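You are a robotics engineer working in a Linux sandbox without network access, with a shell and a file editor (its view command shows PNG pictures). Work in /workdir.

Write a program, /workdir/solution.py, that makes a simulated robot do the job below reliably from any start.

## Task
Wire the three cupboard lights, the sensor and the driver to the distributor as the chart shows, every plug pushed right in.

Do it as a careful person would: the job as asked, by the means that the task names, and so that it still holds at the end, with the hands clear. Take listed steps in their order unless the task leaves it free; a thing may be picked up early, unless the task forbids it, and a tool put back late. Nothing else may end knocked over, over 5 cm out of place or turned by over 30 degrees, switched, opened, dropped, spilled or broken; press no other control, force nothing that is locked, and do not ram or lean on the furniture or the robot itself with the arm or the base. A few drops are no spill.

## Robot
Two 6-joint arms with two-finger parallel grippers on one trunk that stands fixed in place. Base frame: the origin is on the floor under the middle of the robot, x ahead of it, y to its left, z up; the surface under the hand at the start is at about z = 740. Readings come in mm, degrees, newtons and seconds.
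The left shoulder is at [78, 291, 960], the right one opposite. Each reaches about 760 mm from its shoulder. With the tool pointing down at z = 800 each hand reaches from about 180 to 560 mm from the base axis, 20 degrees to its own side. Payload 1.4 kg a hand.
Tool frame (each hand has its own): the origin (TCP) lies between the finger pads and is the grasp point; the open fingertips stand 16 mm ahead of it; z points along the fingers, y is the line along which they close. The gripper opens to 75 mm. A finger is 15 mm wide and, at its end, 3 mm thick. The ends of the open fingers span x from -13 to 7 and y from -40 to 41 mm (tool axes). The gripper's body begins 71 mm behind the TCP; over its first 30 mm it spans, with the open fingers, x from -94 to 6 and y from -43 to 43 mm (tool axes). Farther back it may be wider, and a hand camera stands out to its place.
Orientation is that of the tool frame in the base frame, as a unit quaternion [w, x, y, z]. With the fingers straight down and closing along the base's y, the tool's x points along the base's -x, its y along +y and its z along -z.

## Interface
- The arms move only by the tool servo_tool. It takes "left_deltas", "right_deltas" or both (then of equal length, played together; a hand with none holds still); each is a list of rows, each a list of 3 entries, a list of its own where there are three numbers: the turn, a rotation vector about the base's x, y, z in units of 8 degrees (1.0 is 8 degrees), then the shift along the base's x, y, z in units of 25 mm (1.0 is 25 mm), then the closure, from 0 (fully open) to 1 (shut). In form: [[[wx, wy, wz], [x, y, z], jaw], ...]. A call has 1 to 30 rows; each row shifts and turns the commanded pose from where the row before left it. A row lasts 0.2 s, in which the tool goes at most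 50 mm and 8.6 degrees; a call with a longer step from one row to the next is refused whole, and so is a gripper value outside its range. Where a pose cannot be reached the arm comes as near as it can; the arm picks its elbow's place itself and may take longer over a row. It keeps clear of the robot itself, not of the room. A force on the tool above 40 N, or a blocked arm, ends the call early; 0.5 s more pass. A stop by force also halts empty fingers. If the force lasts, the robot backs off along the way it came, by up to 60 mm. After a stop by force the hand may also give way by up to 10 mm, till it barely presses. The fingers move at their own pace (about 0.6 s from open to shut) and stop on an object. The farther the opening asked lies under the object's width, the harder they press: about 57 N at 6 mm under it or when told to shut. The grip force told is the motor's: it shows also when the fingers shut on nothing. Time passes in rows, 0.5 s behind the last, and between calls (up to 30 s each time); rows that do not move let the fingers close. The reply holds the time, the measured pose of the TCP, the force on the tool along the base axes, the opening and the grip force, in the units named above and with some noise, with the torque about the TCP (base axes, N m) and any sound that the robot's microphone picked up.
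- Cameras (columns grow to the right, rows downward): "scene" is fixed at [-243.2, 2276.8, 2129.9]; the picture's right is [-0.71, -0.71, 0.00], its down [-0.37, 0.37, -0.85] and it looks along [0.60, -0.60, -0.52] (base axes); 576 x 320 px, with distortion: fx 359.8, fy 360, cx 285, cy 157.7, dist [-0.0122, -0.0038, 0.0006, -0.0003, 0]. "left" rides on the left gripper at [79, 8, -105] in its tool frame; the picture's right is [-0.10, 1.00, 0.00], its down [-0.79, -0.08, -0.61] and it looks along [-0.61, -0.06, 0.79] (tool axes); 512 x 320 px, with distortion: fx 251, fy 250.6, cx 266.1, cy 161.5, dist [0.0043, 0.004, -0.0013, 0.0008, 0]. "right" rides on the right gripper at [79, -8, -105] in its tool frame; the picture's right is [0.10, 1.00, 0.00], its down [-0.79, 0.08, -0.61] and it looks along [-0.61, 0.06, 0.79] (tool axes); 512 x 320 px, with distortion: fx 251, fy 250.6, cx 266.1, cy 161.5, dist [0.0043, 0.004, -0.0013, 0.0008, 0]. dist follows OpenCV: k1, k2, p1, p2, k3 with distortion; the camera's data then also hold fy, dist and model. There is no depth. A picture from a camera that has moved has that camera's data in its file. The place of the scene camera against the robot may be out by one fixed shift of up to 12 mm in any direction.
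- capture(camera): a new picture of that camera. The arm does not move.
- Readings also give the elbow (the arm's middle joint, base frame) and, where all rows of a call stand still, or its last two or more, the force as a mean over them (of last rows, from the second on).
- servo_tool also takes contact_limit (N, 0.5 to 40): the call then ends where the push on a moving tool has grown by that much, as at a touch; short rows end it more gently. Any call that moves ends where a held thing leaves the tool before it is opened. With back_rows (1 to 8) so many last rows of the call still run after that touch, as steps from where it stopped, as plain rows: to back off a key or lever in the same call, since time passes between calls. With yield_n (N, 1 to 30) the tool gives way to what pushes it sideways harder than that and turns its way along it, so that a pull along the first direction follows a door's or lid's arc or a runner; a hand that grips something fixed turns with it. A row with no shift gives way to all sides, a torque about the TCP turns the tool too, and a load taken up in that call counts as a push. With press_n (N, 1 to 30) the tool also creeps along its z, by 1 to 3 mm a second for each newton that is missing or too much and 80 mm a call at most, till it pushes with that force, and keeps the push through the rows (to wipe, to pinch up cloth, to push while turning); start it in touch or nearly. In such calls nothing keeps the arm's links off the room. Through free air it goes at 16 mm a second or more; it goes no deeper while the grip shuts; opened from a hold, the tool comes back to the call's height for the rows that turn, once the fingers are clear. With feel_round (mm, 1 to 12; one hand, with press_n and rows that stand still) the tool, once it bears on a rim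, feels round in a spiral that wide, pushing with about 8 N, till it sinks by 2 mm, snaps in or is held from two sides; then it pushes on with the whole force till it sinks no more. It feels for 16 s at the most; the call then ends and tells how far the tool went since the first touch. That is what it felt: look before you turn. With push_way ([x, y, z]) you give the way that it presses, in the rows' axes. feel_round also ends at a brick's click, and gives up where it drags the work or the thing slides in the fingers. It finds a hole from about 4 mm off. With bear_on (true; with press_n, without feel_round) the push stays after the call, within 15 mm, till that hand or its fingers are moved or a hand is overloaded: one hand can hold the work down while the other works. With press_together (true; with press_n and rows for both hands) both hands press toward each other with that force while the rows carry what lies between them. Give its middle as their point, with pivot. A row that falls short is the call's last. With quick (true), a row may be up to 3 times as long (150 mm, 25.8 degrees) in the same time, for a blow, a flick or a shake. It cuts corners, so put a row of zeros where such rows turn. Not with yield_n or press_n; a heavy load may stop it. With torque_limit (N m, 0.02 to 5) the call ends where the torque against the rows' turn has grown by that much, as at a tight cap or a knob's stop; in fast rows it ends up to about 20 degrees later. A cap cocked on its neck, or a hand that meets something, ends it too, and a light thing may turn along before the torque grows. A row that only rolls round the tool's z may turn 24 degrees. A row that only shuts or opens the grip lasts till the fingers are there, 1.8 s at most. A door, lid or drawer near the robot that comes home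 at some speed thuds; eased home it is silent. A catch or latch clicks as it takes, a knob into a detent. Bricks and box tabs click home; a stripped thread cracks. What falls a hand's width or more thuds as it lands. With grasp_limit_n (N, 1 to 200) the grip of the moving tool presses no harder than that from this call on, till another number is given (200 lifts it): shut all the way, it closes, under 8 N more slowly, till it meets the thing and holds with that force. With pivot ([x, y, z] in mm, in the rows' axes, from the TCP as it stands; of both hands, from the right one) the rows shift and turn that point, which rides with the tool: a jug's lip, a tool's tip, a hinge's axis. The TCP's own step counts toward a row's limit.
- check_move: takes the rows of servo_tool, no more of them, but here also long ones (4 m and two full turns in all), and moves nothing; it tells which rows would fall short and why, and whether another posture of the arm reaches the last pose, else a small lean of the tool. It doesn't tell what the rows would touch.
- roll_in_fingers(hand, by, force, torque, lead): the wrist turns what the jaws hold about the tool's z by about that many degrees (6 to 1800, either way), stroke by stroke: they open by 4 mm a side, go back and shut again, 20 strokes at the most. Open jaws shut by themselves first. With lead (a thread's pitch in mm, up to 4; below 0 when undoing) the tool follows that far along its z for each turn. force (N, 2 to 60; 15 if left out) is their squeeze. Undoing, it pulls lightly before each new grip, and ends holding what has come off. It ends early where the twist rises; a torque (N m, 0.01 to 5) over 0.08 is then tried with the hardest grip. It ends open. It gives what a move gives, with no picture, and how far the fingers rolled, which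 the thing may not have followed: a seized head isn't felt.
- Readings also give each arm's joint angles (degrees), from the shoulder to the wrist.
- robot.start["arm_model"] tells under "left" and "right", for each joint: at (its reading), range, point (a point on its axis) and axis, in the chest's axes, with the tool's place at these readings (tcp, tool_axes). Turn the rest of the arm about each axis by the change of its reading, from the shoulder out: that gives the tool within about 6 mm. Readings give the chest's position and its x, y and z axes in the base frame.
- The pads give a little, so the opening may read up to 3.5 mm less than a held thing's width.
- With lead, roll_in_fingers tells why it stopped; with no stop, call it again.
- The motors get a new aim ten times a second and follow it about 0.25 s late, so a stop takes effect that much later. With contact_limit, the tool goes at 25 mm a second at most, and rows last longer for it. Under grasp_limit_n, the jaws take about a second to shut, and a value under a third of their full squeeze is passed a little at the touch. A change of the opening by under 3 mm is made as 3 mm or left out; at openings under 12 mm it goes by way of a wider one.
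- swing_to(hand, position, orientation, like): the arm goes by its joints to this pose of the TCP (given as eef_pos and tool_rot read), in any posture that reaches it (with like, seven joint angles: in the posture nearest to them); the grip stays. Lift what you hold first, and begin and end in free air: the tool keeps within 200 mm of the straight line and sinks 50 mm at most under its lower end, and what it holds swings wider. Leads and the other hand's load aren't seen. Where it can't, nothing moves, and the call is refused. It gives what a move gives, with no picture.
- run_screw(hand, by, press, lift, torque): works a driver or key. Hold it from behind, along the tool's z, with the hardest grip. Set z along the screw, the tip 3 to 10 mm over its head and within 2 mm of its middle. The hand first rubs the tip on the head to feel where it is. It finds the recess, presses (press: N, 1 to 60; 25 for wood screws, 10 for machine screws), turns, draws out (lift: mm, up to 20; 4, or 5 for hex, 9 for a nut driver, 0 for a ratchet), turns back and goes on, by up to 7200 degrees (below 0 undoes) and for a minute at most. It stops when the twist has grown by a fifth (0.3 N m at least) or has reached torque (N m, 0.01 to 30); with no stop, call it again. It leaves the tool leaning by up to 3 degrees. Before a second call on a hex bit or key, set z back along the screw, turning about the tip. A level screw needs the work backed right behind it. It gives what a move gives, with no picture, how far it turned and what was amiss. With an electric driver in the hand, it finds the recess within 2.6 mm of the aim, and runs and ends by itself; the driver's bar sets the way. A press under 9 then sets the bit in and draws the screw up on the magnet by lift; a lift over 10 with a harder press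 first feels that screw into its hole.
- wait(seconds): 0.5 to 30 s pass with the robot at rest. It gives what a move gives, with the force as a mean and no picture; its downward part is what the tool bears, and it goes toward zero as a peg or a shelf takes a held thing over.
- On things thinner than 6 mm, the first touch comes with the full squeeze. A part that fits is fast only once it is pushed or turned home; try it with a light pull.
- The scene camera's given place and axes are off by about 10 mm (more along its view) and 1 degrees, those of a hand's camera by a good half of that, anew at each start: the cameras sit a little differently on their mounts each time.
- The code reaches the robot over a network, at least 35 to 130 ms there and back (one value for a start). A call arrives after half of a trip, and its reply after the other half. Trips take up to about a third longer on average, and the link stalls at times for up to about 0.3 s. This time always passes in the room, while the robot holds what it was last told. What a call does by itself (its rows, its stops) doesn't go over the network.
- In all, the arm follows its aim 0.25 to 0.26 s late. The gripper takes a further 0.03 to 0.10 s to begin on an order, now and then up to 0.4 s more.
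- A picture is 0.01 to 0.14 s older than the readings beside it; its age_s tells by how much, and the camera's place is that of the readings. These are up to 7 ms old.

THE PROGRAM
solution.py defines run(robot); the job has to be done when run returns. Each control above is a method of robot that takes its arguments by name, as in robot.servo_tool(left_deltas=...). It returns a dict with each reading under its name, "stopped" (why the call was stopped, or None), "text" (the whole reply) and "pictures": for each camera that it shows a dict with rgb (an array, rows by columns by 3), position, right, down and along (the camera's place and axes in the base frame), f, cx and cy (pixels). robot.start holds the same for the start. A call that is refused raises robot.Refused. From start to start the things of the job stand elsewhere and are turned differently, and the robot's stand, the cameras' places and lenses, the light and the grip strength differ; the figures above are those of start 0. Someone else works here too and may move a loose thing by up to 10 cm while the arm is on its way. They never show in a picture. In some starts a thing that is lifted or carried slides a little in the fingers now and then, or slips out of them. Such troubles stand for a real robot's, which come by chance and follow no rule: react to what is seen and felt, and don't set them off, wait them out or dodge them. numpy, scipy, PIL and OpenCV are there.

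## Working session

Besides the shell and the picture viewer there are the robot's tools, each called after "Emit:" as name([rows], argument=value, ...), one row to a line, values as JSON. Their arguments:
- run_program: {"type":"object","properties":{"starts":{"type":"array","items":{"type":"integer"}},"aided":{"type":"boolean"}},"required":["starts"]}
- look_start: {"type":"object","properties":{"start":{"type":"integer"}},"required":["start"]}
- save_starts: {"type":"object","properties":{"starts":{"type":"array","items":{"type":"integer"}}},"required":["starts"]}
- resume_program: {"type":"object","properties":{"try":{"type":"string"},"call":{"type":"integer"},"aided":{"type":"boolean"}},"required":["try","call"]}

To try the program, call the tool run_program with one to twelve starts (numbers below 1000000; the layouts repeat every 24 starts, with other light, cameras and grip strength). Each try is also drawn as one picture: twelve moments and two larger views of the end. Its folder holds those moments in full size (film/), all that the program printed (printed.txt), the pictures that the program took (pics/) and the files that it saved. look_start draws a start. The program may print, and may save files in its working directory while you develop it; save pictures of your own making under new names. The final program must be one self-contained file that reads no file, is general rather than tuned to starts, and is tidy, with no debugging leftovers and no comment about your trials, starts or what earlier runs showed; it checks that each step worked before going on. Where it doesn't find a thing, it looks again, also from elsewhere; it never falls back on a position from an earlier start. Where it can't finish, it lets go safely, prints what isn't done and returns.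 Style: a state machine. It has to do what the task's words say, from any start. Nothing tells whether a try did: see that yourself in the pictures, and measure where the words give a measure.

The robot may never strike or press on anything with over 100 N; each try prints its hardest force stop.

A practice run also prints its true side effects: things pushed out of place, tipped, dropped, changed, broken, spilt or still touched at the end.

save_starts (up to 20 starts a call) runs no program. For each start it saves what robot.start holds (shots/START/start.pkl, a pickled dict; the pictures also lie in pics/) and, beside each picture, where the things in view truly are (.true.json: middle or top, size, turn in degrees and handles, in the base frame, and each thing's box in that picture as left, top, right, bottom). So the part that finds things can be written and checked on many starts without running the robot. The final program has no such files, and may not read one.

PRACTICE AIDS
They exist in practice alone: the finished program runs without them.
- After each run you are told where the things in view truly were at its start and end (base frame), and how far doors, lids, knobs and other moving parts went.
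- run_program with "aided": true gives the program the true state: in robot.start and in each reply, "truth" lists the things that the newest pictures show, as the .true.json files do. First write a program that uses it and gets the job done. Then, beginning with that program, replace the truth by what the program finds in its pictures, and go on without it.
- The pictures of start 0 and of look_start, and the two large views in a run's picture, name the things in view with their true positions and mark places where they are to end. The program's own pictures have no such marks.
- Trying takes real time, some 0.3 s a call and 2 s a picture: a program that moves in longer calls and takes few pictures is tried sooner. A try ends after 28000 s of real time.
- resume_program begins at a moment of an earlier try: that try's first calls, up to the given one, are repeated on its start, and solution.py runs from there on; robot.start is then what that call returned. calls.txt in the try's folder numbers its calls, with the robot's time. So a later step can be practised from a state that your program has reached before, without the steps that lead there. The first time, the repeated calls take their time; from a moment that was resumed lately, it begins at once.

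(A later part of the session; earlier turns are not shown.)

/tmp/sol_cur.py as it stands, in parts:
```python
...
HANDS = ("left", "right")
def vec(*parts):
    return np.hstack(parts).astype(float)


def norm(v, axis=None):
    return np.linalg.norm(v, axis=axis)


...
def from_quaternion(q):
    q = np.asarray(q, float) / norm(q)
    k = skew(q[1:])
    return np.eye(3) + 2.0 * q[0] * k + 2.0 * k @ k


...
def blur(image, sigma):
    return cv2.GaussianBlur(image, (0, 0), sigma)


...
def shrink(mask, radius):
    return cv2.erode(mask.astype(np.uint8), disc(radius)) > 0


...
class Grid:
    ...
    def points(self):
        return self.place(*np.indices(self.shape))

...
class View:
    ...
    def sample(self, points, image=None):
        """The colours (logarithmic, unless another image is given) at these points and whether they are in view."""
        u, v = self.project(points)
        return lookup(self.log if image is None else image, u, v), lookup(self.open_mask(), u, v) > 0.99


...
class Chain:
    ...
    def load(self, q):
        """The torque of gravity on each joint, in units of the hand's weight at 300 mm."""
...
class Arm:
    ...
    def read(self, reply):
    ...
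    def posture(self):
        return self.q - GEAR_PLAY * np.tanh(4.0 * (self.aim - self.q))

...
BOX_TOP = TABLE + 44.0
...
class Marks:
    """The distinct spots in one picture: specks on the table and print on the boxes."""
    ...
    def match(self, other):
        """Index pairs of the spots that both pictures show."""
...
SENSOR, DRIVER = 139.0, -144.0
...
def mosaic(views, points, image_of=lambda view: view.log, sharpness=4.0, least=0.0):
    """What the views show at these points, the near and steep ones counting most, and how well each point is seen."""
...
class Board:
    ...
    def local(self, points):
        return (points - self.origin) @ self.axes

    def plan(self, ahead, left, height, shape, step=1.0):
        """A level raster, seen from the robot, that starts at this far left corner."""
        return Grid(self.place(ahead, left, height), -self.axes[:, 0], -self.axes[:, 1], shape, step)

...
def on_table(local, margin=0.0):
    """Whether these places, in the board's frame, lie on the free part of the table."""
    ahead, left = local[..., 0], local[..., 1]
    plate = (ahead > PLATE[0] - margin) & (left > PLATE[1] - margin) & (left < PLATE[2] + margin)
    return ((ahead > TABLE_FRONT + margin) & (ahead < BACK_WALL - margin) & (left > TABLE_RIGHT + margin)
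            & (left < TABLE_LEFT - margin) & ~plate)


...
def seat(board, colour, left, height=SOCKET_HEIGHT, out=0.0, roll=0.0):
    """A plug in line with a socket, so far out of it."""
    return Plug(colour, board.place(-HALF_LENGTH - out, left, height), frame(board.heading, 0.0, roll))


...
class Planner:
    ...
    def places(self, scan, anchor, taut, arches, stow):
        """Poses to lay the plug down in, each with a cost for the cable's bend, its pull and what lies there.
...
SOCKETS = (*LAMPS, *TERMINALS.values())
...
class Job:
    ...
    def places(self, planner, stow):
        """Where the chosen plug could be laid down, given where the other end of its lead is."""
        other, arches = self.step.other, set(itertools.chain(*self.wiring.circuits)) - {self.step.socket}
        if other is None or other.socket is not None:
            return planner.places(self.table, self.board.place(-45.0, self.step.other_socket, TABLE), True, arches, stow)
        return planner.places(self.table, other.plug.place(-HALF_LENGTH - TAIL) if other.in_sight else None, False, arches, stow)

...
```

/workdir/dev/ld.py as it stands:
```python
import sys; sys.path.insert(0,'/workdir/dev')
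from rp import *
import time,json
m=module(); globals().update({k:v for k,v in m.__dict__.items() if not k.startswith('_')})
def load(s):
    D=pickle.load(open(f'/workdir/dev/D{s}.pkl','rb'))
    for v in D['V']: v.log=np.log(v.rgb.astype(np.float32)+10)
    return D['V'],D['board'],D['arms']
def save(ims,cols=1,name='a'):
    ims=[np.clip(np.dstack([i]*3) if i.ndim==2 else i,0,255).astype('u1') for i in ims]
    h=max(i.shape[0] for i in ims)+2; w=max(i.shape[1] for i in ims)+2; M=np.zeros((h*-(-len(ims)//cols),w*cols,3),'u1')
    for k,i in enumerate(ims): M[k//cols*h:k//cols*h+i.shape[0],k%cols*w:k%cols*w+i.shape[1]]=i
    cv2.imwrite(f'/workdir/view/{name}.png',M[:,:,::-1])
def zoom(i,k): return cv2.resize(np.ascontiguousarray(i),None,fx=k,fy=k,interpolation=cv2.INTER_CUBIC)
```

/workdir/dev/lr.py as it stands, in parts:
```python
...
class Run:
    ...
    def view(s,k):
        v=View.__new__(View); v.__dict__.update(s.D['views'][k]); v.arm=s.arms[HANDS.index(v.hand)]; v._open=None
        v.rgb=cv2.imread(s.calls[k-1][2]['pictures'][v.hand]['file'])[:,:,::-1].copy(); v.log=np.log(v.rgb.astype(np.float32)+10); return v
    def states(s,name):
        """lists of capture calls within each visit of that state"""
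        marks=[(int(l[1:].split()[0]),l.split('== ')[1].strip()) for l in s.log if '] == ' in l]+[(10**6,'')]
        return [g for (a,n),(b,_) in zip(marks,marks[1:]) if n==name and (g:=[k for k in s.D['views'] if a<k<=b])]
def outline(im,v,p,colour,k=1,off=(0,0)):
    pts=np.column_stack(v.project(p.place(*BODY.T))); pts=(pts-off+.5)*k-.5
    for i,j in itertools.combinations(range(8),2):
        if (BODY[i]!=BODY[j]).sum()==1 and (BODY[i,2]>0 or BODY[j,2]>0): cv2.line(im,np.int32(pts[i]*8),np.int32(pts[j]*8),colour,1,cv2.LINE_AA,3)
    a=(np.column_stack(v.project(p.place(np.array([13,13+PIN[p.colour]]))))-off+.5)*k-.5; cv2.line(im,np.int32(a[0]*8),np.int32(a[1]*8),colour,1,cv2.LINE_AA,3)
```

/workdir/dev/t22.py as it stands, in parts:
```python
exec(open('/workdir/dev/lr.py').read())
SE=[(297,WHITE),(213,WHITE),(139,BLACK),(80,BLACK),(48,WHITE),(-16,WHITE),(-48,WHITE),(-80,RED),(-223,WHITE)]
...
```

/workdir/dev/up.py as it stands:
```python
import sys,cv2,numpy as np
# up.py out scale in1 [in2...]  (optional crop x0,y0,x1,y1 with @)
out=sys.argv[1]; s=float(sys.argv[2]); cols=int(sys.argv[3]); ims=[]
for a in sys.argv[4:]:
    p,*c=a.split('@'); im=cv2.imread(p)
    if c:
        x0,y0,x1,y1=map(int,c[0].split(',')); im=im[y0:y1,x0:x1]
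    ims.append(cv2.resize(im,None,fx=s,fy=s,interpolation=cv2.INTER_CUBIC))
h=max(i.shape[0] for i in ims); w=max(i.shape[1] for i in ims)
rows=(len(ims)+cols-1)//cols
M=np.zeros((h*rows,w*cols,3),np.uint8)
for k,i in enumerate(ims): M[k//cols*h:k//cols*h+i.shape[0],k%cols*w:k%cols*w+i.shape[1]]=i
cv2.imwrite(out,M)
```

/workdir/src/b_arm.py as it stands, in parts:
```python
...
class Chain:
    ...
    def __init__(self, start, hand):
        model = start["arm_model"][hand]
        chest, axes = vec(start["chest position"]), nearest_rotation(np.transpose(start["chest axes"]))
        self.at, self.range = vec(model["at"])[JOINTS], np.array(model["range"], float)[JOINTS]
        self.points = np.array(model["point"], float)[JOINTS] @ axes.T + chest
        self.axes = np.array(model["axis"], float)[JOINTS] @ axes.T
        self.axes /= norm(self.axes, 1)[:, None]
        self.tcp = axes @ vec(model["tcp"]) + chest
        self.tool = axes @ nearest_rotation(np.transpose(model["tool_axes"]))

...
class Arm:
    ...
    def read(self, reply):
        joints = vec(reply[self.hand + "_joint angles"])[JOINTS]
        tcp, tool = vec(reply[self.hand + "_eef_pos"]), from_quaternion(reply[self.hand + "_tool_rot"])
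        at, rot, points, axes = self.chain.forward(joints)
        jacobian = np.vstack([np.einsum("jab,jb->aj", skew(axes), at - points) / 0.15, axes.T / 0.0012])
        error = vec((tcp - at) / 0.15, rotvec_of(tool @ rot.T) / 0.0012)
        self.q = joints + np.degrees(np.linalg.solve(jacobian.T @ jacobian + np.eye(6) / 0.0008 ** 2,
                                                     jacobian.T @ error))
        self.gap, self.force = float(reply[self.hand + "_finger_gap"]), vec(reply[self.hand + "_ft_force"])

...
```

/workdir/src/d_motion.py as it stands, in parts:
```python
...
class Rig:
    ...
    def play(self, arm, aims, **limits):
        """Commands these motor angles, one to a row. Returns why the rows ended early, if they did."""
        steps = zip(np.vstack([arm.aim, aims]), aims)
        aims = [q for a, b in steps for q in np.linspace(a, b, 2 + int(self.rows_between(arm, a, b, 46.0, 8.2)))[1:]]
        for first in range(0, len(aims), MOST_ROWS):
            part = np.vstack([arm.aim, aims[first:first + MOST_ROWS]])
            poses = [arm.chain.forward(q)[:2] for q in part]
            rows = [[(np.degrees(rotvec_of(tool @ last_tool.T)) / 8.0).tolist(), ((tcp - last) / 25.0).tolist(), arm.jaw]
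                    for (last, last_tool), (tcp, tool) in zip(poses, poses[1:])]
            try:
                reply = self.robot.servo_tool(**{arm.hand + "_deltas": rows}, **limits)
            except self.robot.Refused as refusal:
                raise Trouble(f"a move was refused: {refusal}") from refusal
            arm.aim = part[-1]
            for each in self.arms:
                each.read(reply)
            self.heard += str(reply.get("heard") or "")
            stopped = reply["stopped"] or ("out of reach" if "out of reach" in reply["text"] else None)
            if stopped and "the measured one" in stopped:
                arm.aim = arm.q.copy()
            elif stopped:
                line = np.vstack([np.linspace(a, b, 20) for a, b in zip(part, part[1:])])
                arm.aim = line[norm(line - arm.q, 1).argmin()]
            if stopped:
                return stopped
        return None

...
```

View /workdir/view/b.png

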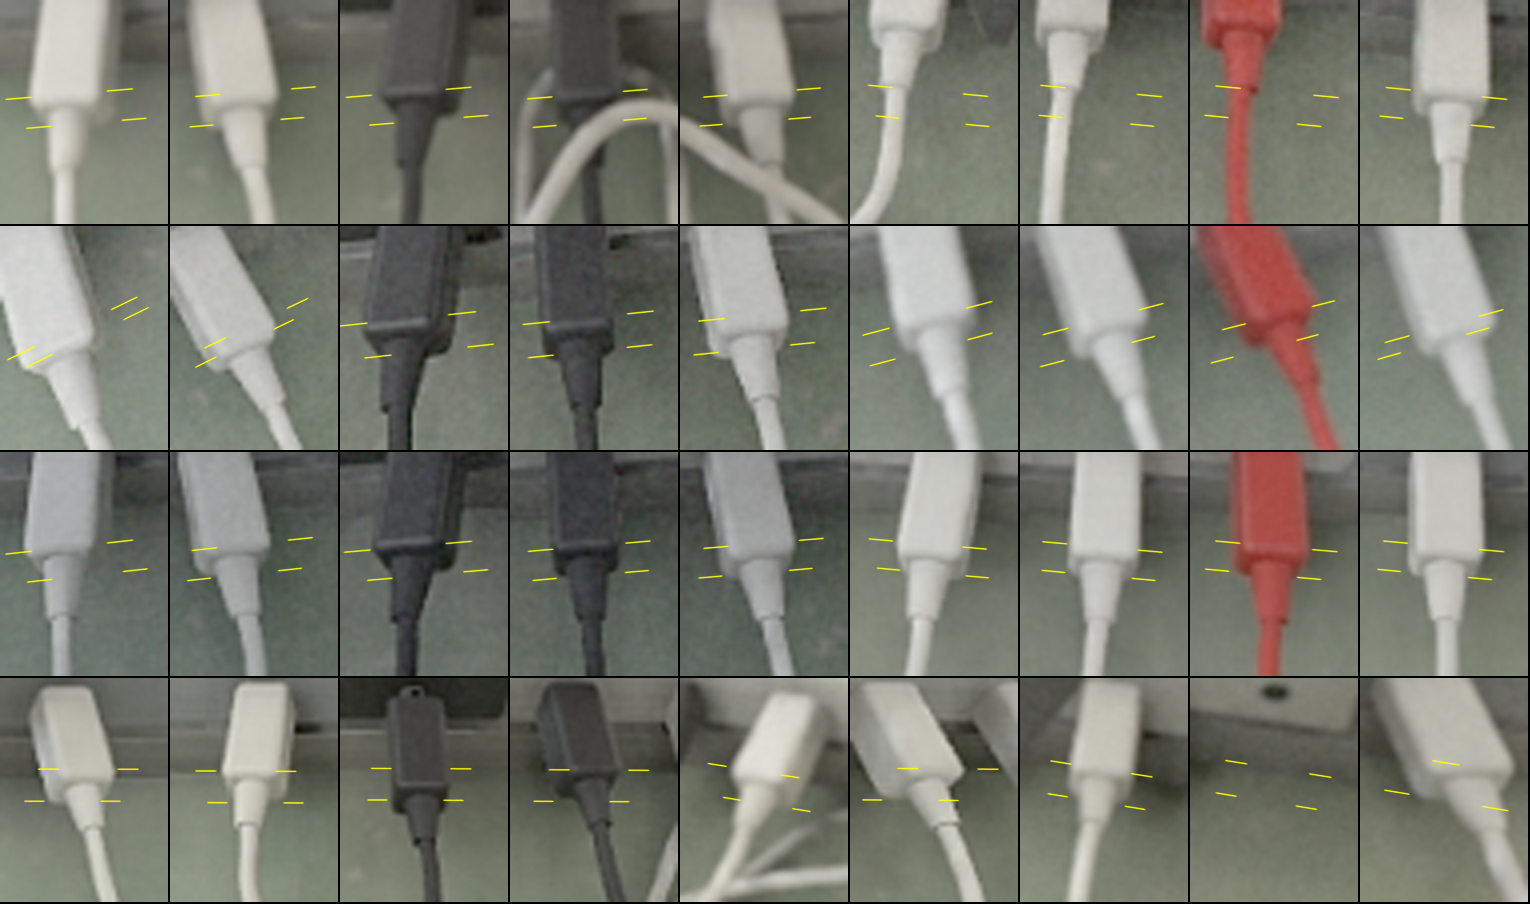

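```bash
cd /workdir && cat > dev/t23.py <<'EOF'
exec(open('/workdir/dev/lr.py').read())
D=[]
for n in sys.argv[1:]:
    R=Run(n)
    for k,d in R.D['views'].items():
        arm=R.arms[HANDS.index(d['hand'])]; nm,kw,c=R.calls[k-1]; pn,pk,pc=R.calls[k-2]
        if nm!='capture' or pn!='servo_tool': continue
        h=d['hand']; pic=c['pictures'][h]; eye=vec(pc[h+'_eef_pos'])+from_quaternion(pc[h+'_tool_rot'])@arm.told_eye
        rows=pk[h+'_deltas']
        D.append((norm(vec(pic['position'])-eye),int(n[-2:]),k,pic.get('age_s',-1),len(rows),c['t']-pc['t'],pc['t']-R.calls[k-3][2]['t']))
D=np.array(sorted(D)); np.set_printoptions(precision=2,suppress=True)
print(len(D),np.percentile(D[:,0],[50,90,97,99])); print(D[-12:]); print(D[(D[:,1]==72)&(D[:,2]>660)])
R=Run('019_start72'); print(R.calls[662][2]['text'][:900]); print(R.calls[663][2]['text'][:600]); print({k:v for k,v in R.D['views'][664].items() if k in('posture','slack','hand')}); print(R.calls[663][2].keys())
EOF
python3 dev/t23.py 019_start72 019_start78 019_start82 019_start84
```

```text
Traceback (most recent call last):
  File "/workdir/dev/t23.py", line 10, in <module>
    D.append((norm(vec(pic['position'])-eye),int(n[-2:]),k,pic.get('age_s',-1),len(rows),c['t']-pc['t'],pc['t']-R.calls[k-3][2]['t']))
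                                                                                         ~^^^^^
KeyError: 't'
```

```bash
cd /workdir && sed -i "s/,c\['t'\]-pc\['t'\],pc\['t'\]-R.calls\[k-3\]\[2\]\['t'\])/)/" dev/t23.py && python3 dev/t23.py 019_start72 019_start78 019_start82 019_start84
```

```text
716 [0.43 0.86 1.31 1.59]
[[  1.51  82.   137.     0.03   3.  ]
 [  1.52  82.   204.     0.03   3.  ]
 [  1.53  78.    57.     0.03  15.  ]
 [  1.59  82.    40.     0.02  16.  ]
 [  1.59  72.    36.     0.04  15.  ]
 [  1.63  82.    91.     0.05  20.  ]
 [  1.74  82.   128.     0.02   3.  ]
 [  1.76  84.   313.     0.04   3.  ]
 [  1.79  84.    36.     0.05  15.  ]
 [  1.88  84.   281.     0.03   3.  ]
 [  1.98  72.   313.     0.05   3.  ]
 [  2.08  82.    42.     0.03   7.  ]]
[[  0.2   72.   678.     0.02   7.  ]
 [  0.26  72.   669.     0.04   7.  ]
 [  0.27  72.   664.     0.04   7.  ]
 [  0.31  72.   667.     0.05  14.  ]
 [  0.36  72.   673.     0.04   7.  ]
 [  0.38  72.   676.     0.02  16.  ]
 [  0.43  72.   671.     0.03   3.  ]
 [  0.75  72.   662.     0.04   7.  ]]
t: 1034.9
left_eef_pos: [235.4, 440.1, 1001.9]
left_tool_rot: [0.017, -0.26, 0.965, 0.018]
left_ft_force: [1.0, -0.2, 0.1]
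left_ft_torque: [0.04, -0.02, 0.05]
left_finger_gap: 0.0
left_grasp_force: 43.6
left_joint angles: [-36.5, -3.1, 0.0, 102.3, 78.2, 91.2, -6.4]
left_elbow: [65.1, 303.1, 1224.0]
right_eef_pos: [446.3, 8.6, 837.2]
right_tool_rot: [0.019, 0.001, 0.999, 0.036]
right_ft_force: [-8.8, -5.3, -1.2]
right_ft_torque: [0.04, -0.03, 0.02]
right_finger_gap: 0.0
right_grasp_force: 43.8
right_joint angles: [35.0, 65.2, 0.0, 36.7, 73.9, 87.9, 35.2]
right_elbow: [272.8, -151.1, 1071.0]
right joints allow a turn about the tool's z of: [80.0, -160.0]
chest position: [-0.0, 0.1, 960.0]
chest axes: [[1.0, 0.0, 0.0], [0.0, 1.0, 0.0], [0.0, 0.0, 1.0]]
stops so far: 1
taken
{'posture': array([34.86, 65.21, 36.65, 74.01, 87.96, 35.13]), 'slack': array([0., 0., 0., 0., 0., 0.]), 'hand': 'right'}
dict_keys(['stopped', 'text', 'taken', 'pictures'])
```

```bash
cd /workdir && cat > dev/t24.py <<'EOF'
"""t24.py RUN calls.. : views with the seated plugs' outlines"""
exec(open('/workdir/dev/lr.py').read())
R=Run(sys.argv[1]); out=[]
for k in map(int,sys.argv[2:]):
    v=R.view(k); im=np.ascontiguousarray(zoom(255*(v.rgb/255)**.7,1.5).clip(0,255).astype('u1'))
    for left in SOCKETS+(SENSOR,): outline(im,v,seat(R.board,WHITE,left,out=1.),(255,255,0),1.5)
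    out.append(im[::-1,::-1]); print(k,v.hand,R.calls[k-1][2]['pictures'][v.hand]['file'],R.board.local(v.eye).round(1),v.posture.round(1))
save(out,2,'b')
EOF
python3 dev/t24.py 019_start72 662 664 676 678; grep survey runs/019_start72/log.txt
```

```text
662 right /workdir/runs/019_start72/pics/719_right.png [-106.4 -198.7  950.6] [17.8 42.2 78.2 54.7 88.3 17.9]
664 right /workdir/runs/019_start72/pics/722_right.png [-107.7  -40.2  946. ] [34.9 65.2 36.7 74.  88.  35.1]
676 right /workdir/runs/019_start72/pics/734_right.png [-107.4  -41.8  938.3] [35.1 59.6 46.7 64.4 90.6 34.7]
678 right /workdir/runs/019_start72/pics/736_right.png [ -65.6 -198.3  957.3] [16.2 58.  51.8 73.1 85.6 15.7]
[71 100s] survey [1912, 1083] 112 [ 0.24 -0.53  0.    2.   -0.61  0.26  0.32  0.05  1.86  3.63  0.14  0.05 -0.56  1.72 -0.01] [-0.1  -0.12 -0.19  3.98  2.04  0.63  0.25 -0.02  2.29  3.62  0.63 -0.71 -0.24  0.81  1.06]
```

View /workdir/view/b.png

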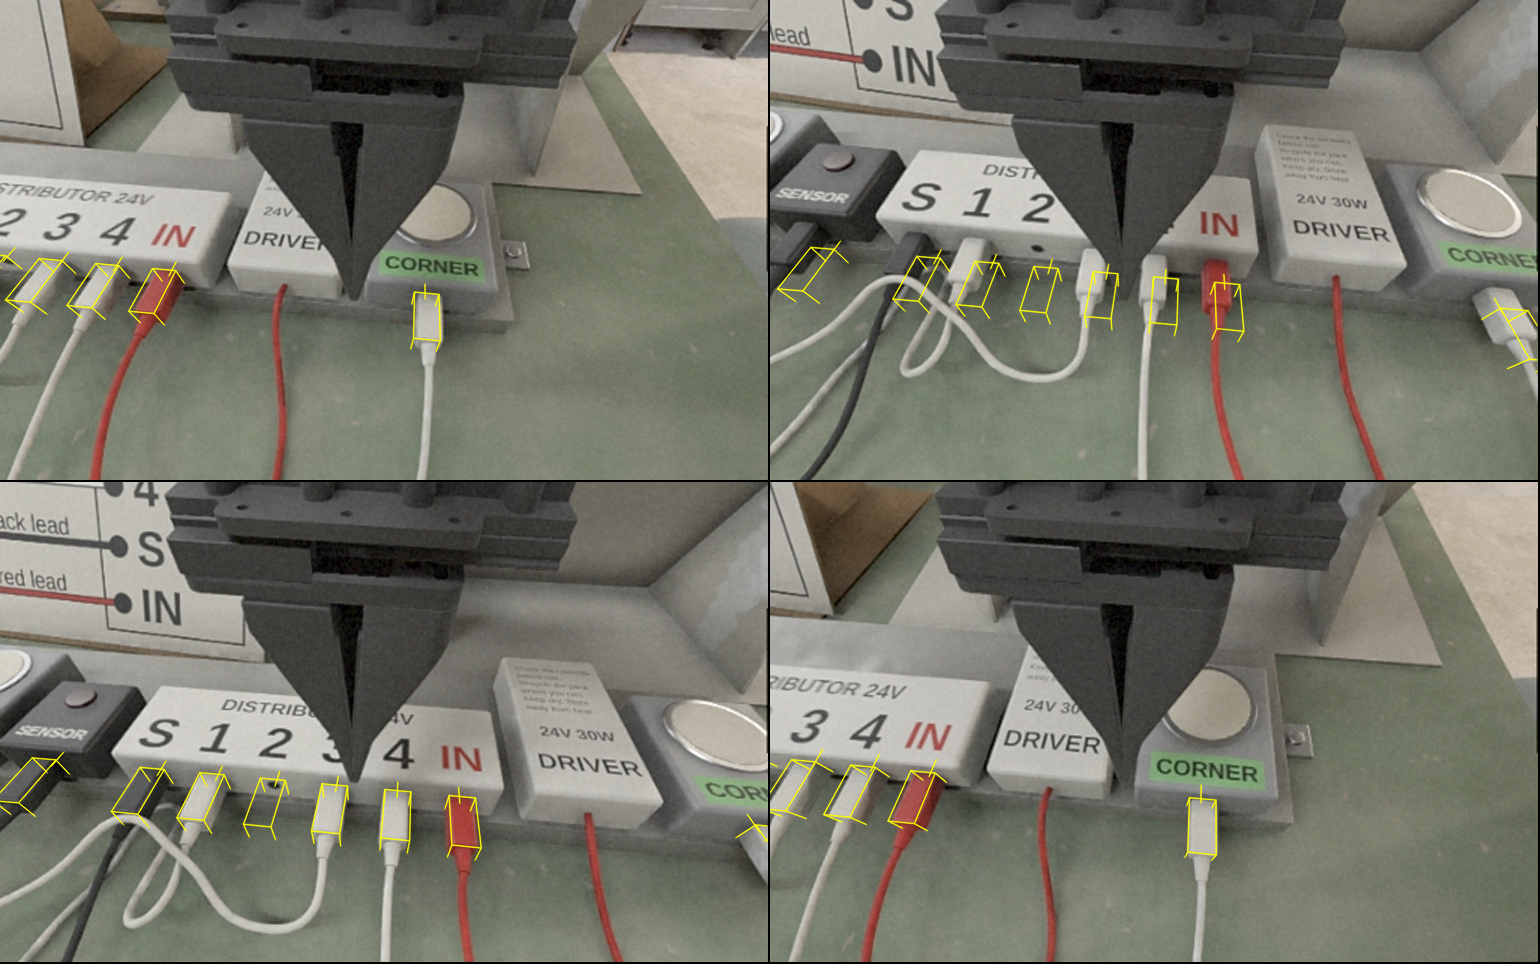

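```bash
cd /workdir && cat > dev/t25.py <<'EOF'
"""t25.py RUN [from]: each view's offset against the survey's marks"""
exec(open('/workdir/dev/lr.py').read())
for n in sys.argv[1:]:
    R=Run(n); sv=R.states('SURVEY')[0]; M=[Marks(R.view(k)) for k in sv]; D=[]
    for k in R.D['views']:
        if k<=sv[-1]: continue
        v=R.view(k); mk=Marks(v); d=[]
        for o in M:
            if len(o.places) and len(mk.places) and norm(o.places.mean(0)-mk.places.mean(0))<170: d+=[(mk.places[a]-o.places[b])[:2] for a,b in mk.match(o) if mk.on_table[a]]
        if len(d)>8:
            e=np.median(d,0); D.append(norm(e)); c=R.calls[k-2][2]
            if norm(e)>3.0: print(n[-2:],k,v.hand,len(d),e.round(1),'q',v.posture.round(0),'eye',v.eye.round(0),'F',c.get(v.hand+'_ft_force'))
    print(n,len(D),np.percentile(D,[50,90,97]).round(1))
EOF
(python3 dev/t25.py 019_start72 > /tmp/a.txt & python3 dev/t25.py 019_start78 > /tmp/b.txt; wait; cat /tmp/a.txt /tmp/b.txt | cut -c1-170)
```

```text
72 248 left 27 [-2.7  1.7] q [-17.  35.  89.  54.  91.  -7.] eye [328. 401. 961.] F [-3.4, -1.7, 0.4]
72 671 left 21 [-3.1 -0.2] q [ 4. 56. 57. 73. 90.  3.] eye [407. 274. 958.] F [-6.2, 0.4, -0.2]
019_start72 87 [1.3 2.4 2.9]
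019_start78 62 [1.  1.6 1.9]
```

```bash
cd /workdir && ls runs/019_start72/pics | tail -24 | tr '\n' ' '; tail -22 runs/019_start72/calls.txt | cut -c1-120; python3 - <<'EOF'
import json,pickle,numpy as np
s,c=pickle.load(open('/workdir/runs/019_start72/calls.pkl','rb'))
for k in (662,664,667): p=list(c[k-1][2]['pictures'].values())[0]; print(k,{a:np.round(b,3).tolist() for a,b in p.items() if a in('position','along','age_s')})
for f in (719,722): j=json.load(open(f'/workdir/runs/019_start72/pics/{f}_right.json')); print(f,{a:j[a] for a in j if a in('position','along','age_s')})
print(c[662][1]['right_deltas'])
EOF
```

```text
690_right.json 690_right.png 692_right.json 692_right.png 695_right.json 695_right.png 705_right.json 705_right.png 719_right.json 719_right.png 722_right.json 722_right.png 725_left.json 725_left.png 727_left.json 727_left.png 729_left.json 729_left.png 731_left.json 731_left.png 734_right.json 734_right.png 736_right.json 736_right.png 658 1027.8 s servo_tool
659 1029.2 s servo_tool
660 1030.9 s servo_tool
661 1032.9 s servo_tool
662 1032.9 s capture
663 1034.9 s servo_tool
664 1035.0 s capture
665 1038.8 s servo_tool
666 1042.2 s servo_tool
667 1042.3 s capture
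668 1044.3 s servo_tool
669 1044.3 s capture
670 1045.5 s servo_tool
671 1045.6 s capture
672 1047.6 s servo_tool
673 1047.7 s capture
674 1051.2 s servo_tool
675 1055.0 s servo_tool
676 1055.0 s capture
677 1057.0 s servo_tool
678 1057.1 s capture
679 1060.5 s servo_tool
662 {'position': [366.3, -167.9, 939.2], 'along': [0.663, 0.1, -0.742], 'age_s': 0.037}
664 {'position': [363.6, -5.9, 938.7], 'along': [0.638, 0.113, -0.762], 'age_s': 0.037}
667 {'position': [371.1, 106.6, 938.2], 'along': [0.643, -0.08, -0.762], 'age_s': 0.046}
719 {'position': [366.3, -167.9, 939.2], 'along': [0.6632, 0.0996, -0.7419], 'age_s': 0.037}
722 {'position': [363.6, -5.9, 938.7], 'along': [0.6379, 0.113, -0.7618], 'age_s': 0.037}
[[[-0.003229315326610658, -0.04193776423261231, -0.06169332461055503], [-0.019870991578343364, 0.716353553301393, 0.16256085755518143], 1.0], [[0.03146397899389273, 0.04111121991801085, 0.011182200312285975], [-0.03571762397477869, 1.245556437425423, -0.02605558590268174], 1.0], [[0.02767739491049843, 0.04098055692037154, 0.011111044726239626], [-0.036076973474896475, 1.2449829834520858, -0.024497658993541335], 1.0], [[0.024061172698931876, 0.04044510177637624, 0.011036867915048409], [-0.03571262542440536, 1.2444306380904118, -0.02275449554034367], 1.0], [[0.020623326251505175, 0.03960797909331864, 0.010965755861040554], [-0.03357329651862074, 1.244328043411523, -0.020411834651249593], 1.0], [[0.009984511980036312, 0.021280438432639426, 0.006002140218551339], [-0.014888065235363684, 0.6858346503628274, -0.009371425228609951], 1.0], [[0.004271286326393586, 0.009589222958381877, 0.0027215372446744235], [-0.022884251374121048, 0.302768228987718, -0.008233597261305476], 1.0]]
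```

```bash
cd /workdir && ls shots/0 shots/0/pics; python3 - <<'EOF'
import json,glob
seen={}
for f in glob.glob('/workdir/shots/0/**/*.true.json',recursive=True):
    j=json.load(open(f))
    for t in (j if isinstance(j,list) else j.get('things',[])): seen[t.get('name')]=t
for n,t in seen.items(): print(n,{k:v for k,v in t.items() if k not in('name','box')})
EOF
python3 dev/up.py 2>/dev/null; ls runs/019_start72/film
```

```text
shots/0:
pics
start.pkl

shots/0/pics:
000_left.json
000_left.png
000_left.true.json
000_right.json
000_right.png
000_right.true.json
000_scene.json
000_scene.png
000_scene.true.json
white lead {'centre': [387.0, 132.0, 742.0], 'corners': [[409.0, -82.0, 746.0], [409.0, -82.0, 746.0], [364.0, 345.0, 746.0], [364.0, 345.0, 746.0]], 'top_z': 746.0}
white plug {'centre': [412.0, -103.0, 746.0], 'size': [13.0, 13.0, 46.0], 'yaw': 77.0, 'tilt': 90, 'foot_top_z': [740.0, 753.0]}
black lead {'centre': [470.0, 166.0, 743.0], 'corners': [[469.0, 36.0, 746.0], [469.0, 36.0, 746.0], [469.0, 296.0, 746.0], [469.0, 296.0, 746.0]], 'top_z': 746.0}
black plug {'centre': [469.0, 12.0, 746.0], 'size': [13.0, 13.0, 51.0], 'yaw': 101.0, 'tilt': 90, 'foot_top_z': [740.0, 753.0]}
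red lead {'centre': [401.0, -192.0, 747.0], 'corners': [[348.0, -254.0, 742.0], [482.0, -116.0, 771.0], [473.0, -115.0, 771.0], [310.0, -236.0, 746.0]], 'top_z': 771.0}
red plug {'centre': [294.0, -222.0, 746.0], 'size': [13.0, 13.0, 46.0], 'yaw': -170.0, 'tilt': 90, 'foot_top_z': [740.0, 753.0]}
00_0s.png
01_41s.png
02_80s.png
03_131s.png
04_183s.png
05_257s.png
06_358s.png
07_493s.png
08_642s.png
09_794s.png
10_932s.png
11_1060s.png
```

```bash
cd /workdir && python3 - <<'EOF'
import cv2,numpy as np
ims=[cv2.imread(f'/workdir/runs/019_start72/film/{n}.png') for n in ('08_642s','10_932s')]
print(ims[0].shape)
cv2.imwrite('/workdir/view/a.png',np.hstack([cv2.resize(i,None,fx=760/i.shape[1],fy=760/i.shape[1]) for i in ims]))
EOF
```

```text
(400, 640, 3)
```

View /workdir/view/a.png

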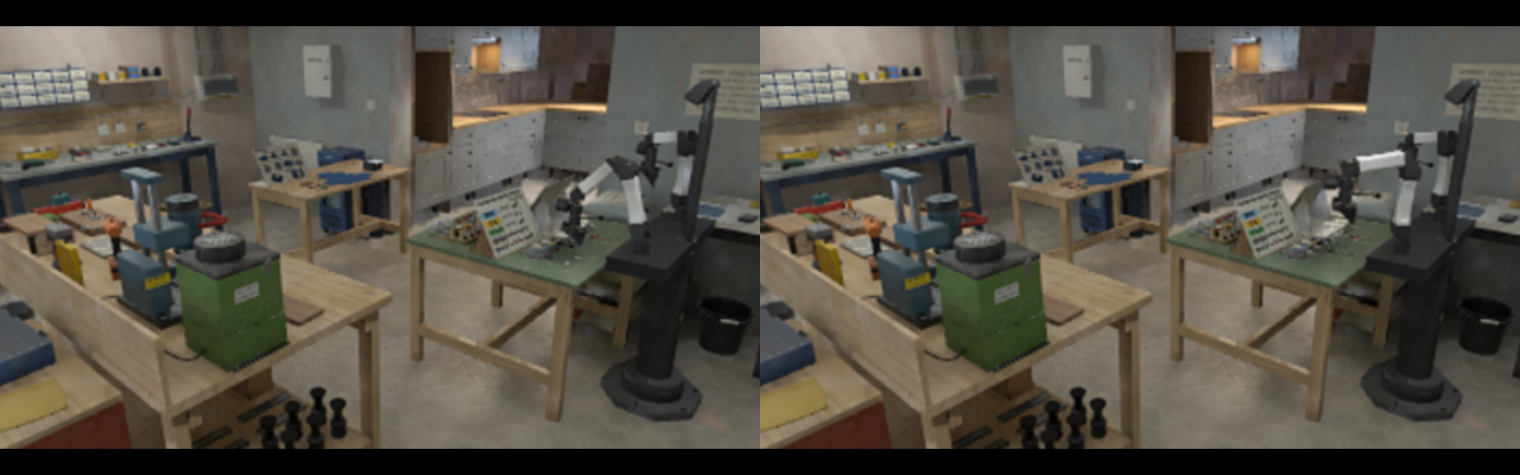

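```bash
cd /workdir && cat > dev/t25.py <<'EOF'
"""t25.py RUN..: each view's offset against the survey's mosaic of the box tops"""
exec(open('/workdir/dev/lr.py').read())
for n in sys.argv[1:]:
    R=Run(n); sv=R.states('SURVEY')[0]; grid=R.board.plan(60,340,BOX_TOP,(58,604)); P=grid.points()
    ref=mosaic([R.view(k) for k in sv],P)[0].mean(2); hp=lambda i:i-blur(i,4); ref=hp(ref); D=[]
    for k in R.D['views']:
        if k<=sv[-1]: continue
        v=R.view(k); big=R.board.plan(80,360,BOX_TOP,(98,644)).points(); c,seen=v.sample(big); seen&=(v.eye[2]-BOX_TOP)>0.55*norm(big-v.eye,2)
        if seen[20:-20,20:-20].sum()<5000: continue
        im=hp(c.mean(2))*shrink(seen,5); f=cv2.matchTemplate(im.astype('f4'),ref.astype('f4'),cv2.TM_CCORR); e=20-np.array(np.unravel_index(f.argmax(),f.shape)); D.append(norm(e))
        if norm(e)>3.5:
            c=R.calls[k-2]; rows=c[1].get(v.hand+'_deltas'); print(n[-2:],k,v.hand,e,'q',v.posture.round(0),'F',c[2].get(v.hand+'_ft_force'),'rows',len(rows),'age',R.calls[k-1][2]['pictures'][v.hand]['age_s'])
    print(n,len(D),np.percentile(D,[50,90,97]).round(1))
EOF
(python3 dev/t25.py 019_start72 019_start73 019_start80 > /tmp/a.txt & python3 dev/t25.py 019_start78 019_start82 019_start84 > /tmp/b.txt; wait; cat /tmp/a.txt /tmp/b.txt | cut -c1-170 | head -60)
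```

```text
72 77 left [-3  2] q [-13.  31.  96.  50.  91. -14.] F [-3.7, -1.5, -0.4] rows 11 age 0.033
72 112 left [-3  2] q [-17.  35.  89.  53.  91.  -7.] F [-3.3, -1.8, 0.3] rows 16 age 0.026
72 149 left [-3  2] q [-17.  35.  89.  54.  91.  -8.] F [-1.3, -0.5, 0.3] rows 10 age 0.021
72 203 left [-3  2] q [-17.  35.  89.  54.  91.  -7.] F [-4.5, -1.7, -0.5] rows 12 age 0.047
72 248 left [-4  3] q [-17.  35.  89.  54.  91.  -7.] F [-3.4, -1.7, 0.4] rows 13 age 0.029
72 295 left [-3  2] q [-17.  34.  90.  53.  90.  -7.] F [-4.2, -2.0, 0.4] rows 14 age 0.033
72 341 left [-4  2] q [-17.  35.  90.  53.  91.  -7.] F [-6.1, -1.7, -0.8] rows 5 age 0.034
72 403 left [-4  2] q [-17.  35.  89.  53.  90.  -8.] F [-4.1, -0.7, -1.0] rows 5 age 0.037
72 418 left [-3  2] q [-17.  35.  89.  53.  90.  -7.] F [-4.5, -1.8, -0.4] rows 9 age 0.046
72 449 left [-3  2] q [-17.  35.  89.  53.  91.  -7.] F [-4.8, -2.5, -0.7] rows 9 age 0.029
72 489 left [-3  3] q [-17.  35.  89.  53.  91.  -8.] F [-4.3, -1.6, -0.2] rows 7 age 0.047
72 532 left [-3  2] q [-17.  35.  90.  53.  91.  -7.] F [-5.4, -2.1, -0.5] rows 7 age 0.022
72 574 left [-3  2] q [-17.  35.  89.  54.  91.  -7.] F [-4.3, -1.5, -1.0] rows 11 age 0.042
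72 620 left [-3  3] q [-17.  35.  89.  53.  91.  -8.] F [-5.4, -1.9, -0.2] rows 9 age 0.027
72 664 right [13  1] q [35. 65. 37. 74. 88. 35.] F [-8.8, -5.3, -1.2] rows 7 age 0.037
72 671 left [-4  1] q [ 4. 56. 57. 73. 90.  3.] F [-6.2, 0.4, -0.2] rows 3 age 0.033
019_start72 57 [2.  4.2 4.6]
73 73 left [-4  1] q [-13.  31.  94.  52.  91. -12.] F [-4.2, -2.4, 1.4] rows 11 age 0.036
73 104 left [-4  2] q [-13.  31.  94.  53.  91. -12.] F [-6.5, -1.3, -0.8] rows 9 age 0.016
73 153 left [-4  2] q [-13.  30.  95.  52.  91. -13.] F [-1.3, -1.1, 0.3] rows 11 age 0.04
73 197 left [-4  2] q [-13.  30.  95.  52.  91. -12.] F [-3.2, -1.4, 0.1] rows 13 age 0.018
73 244 left [-4  2] q [-13.  31.  94.  53.  91. -12.] F [-3.2, -1.1, 0.0] rows 13 age 0.021
73 288 left [-5  1] q [-13.  31.  95.  52.  91. -12.] F [-5.6, -0.8, -0.1] rows 5 age 0.031
73 347 left [-5  1] q [-13.  31.  94.  53.  91. -13.] F [-3.7, 0.3, -0.8] rows 5 age 0.039
73 364 left [-4  1] q [-13.  31.  95.  52.  91. -12.] F [-2.9, -2.2, -0.3] rows 8 age 0.016
73 383 left [-2 -3] q [-12.  32.  98.  47.  93.  71.] F [-4.5, -0.7, 0.4] rows 3 age 0.045
73 408 left [-4  2] q [-13.  31.  95.  52.  90. -13.] F [-1.8, -1.9, -0.5] rows 7 age 0.03
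73 455 left [-5  2] q [-13.  31.  95.  52.  91. -13.] F [-6.0, -1.7, 0.3] rows 7 age 0.021
73 474 left [-3 -2] q [23. 42. 80. 53. 92. 32.] F [-3.8, 2.6, 0.2] rows 3 age 0.014
73 503 left [-4  2] q [-13.  31.  94.  52.  91. -13.] F [-4.3, -1.0, -0.8] rows 10 age 0.022
73 559 left [-4  1] q [-13.  31.  94.  53.  91. -12.] F [-4.7, -1.2, 1.6] rows 9 age 0.037
73 604 left [-3 -2] q [25. 51. 62. 64. 90. 26.] F [-7.1, 2.7, -0.8] rows 14 age 0.023
73 608 left [-4  0] q [ 4. 56. 54. 75. 90.  4.] F [-6.8, -0.6, -0.5] rows 3 age 0.025
73 610 left [-3 -2] q [20. 68. 33. 84. 85. 40.] F [-3.1, 2.6, -0.2] rows 7 age 0.032
019_start73 63 [2.2 4.5 5.1]
019_start80 60 [1.4 2.2 2.2]
78 126 left [-5  2] q [ 47.  66.  37.  70.  76. -49.] F [-3.3, 4.0, -0.6] rows 3 age 0.04
78 333 right [-16  -1] q [ 12.  27. 107.  44.  90.  45.] F [2.3, -0.1, -0.6] rows 3 age 0.052
78 670 left [-4  1] q [23. 58. 50. 74. 88. 28.] F [-9.4, 3.8, -0.2] rows 14 age 0.041
78 674 left [-5  0] q [ 6. 63. 42. 85. 90. -9.] F [-7.4, 1.0, 0.0] rows 5 age 0.037
78 676 left [-4  1] q [23. 55. 56. 67. 90. 27.] F [-1.4, 0.9, 0.3] rows 7 age 0.044
019_start78 77 [2.  3.  4.8]
82 741 right [-5  0] q [10. 63. 43. 82. 90. 12.] F [-2.3, -0.3, 0.1] rows 6 age 0.043
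019_start82 72 [2.2 3.  3.2]
84 174 right [-2  4] q [41. 42. 74. 53. 93. 43.] F [-5.5, -4.9, -1.6] rows 15 age 0.024
84 597 right [3 5] q [37. 56. 52. 62. 92. 39.] F [-4.8, -4.3, -0.4] rows 7 age 0.053
84 609 right [5 6] q [37. 53. 56. 56. 95. 39.] F [-6.2, -4.9, -1.3] rows 16 age 0.037
84 611 right [2 3] q [18. 50. 65. 62. 90. 19.] F [-3.4, -0.5, 0.2] rows 7 age 0.032
019_start84 63 [2.2 3.2 4.7]
```

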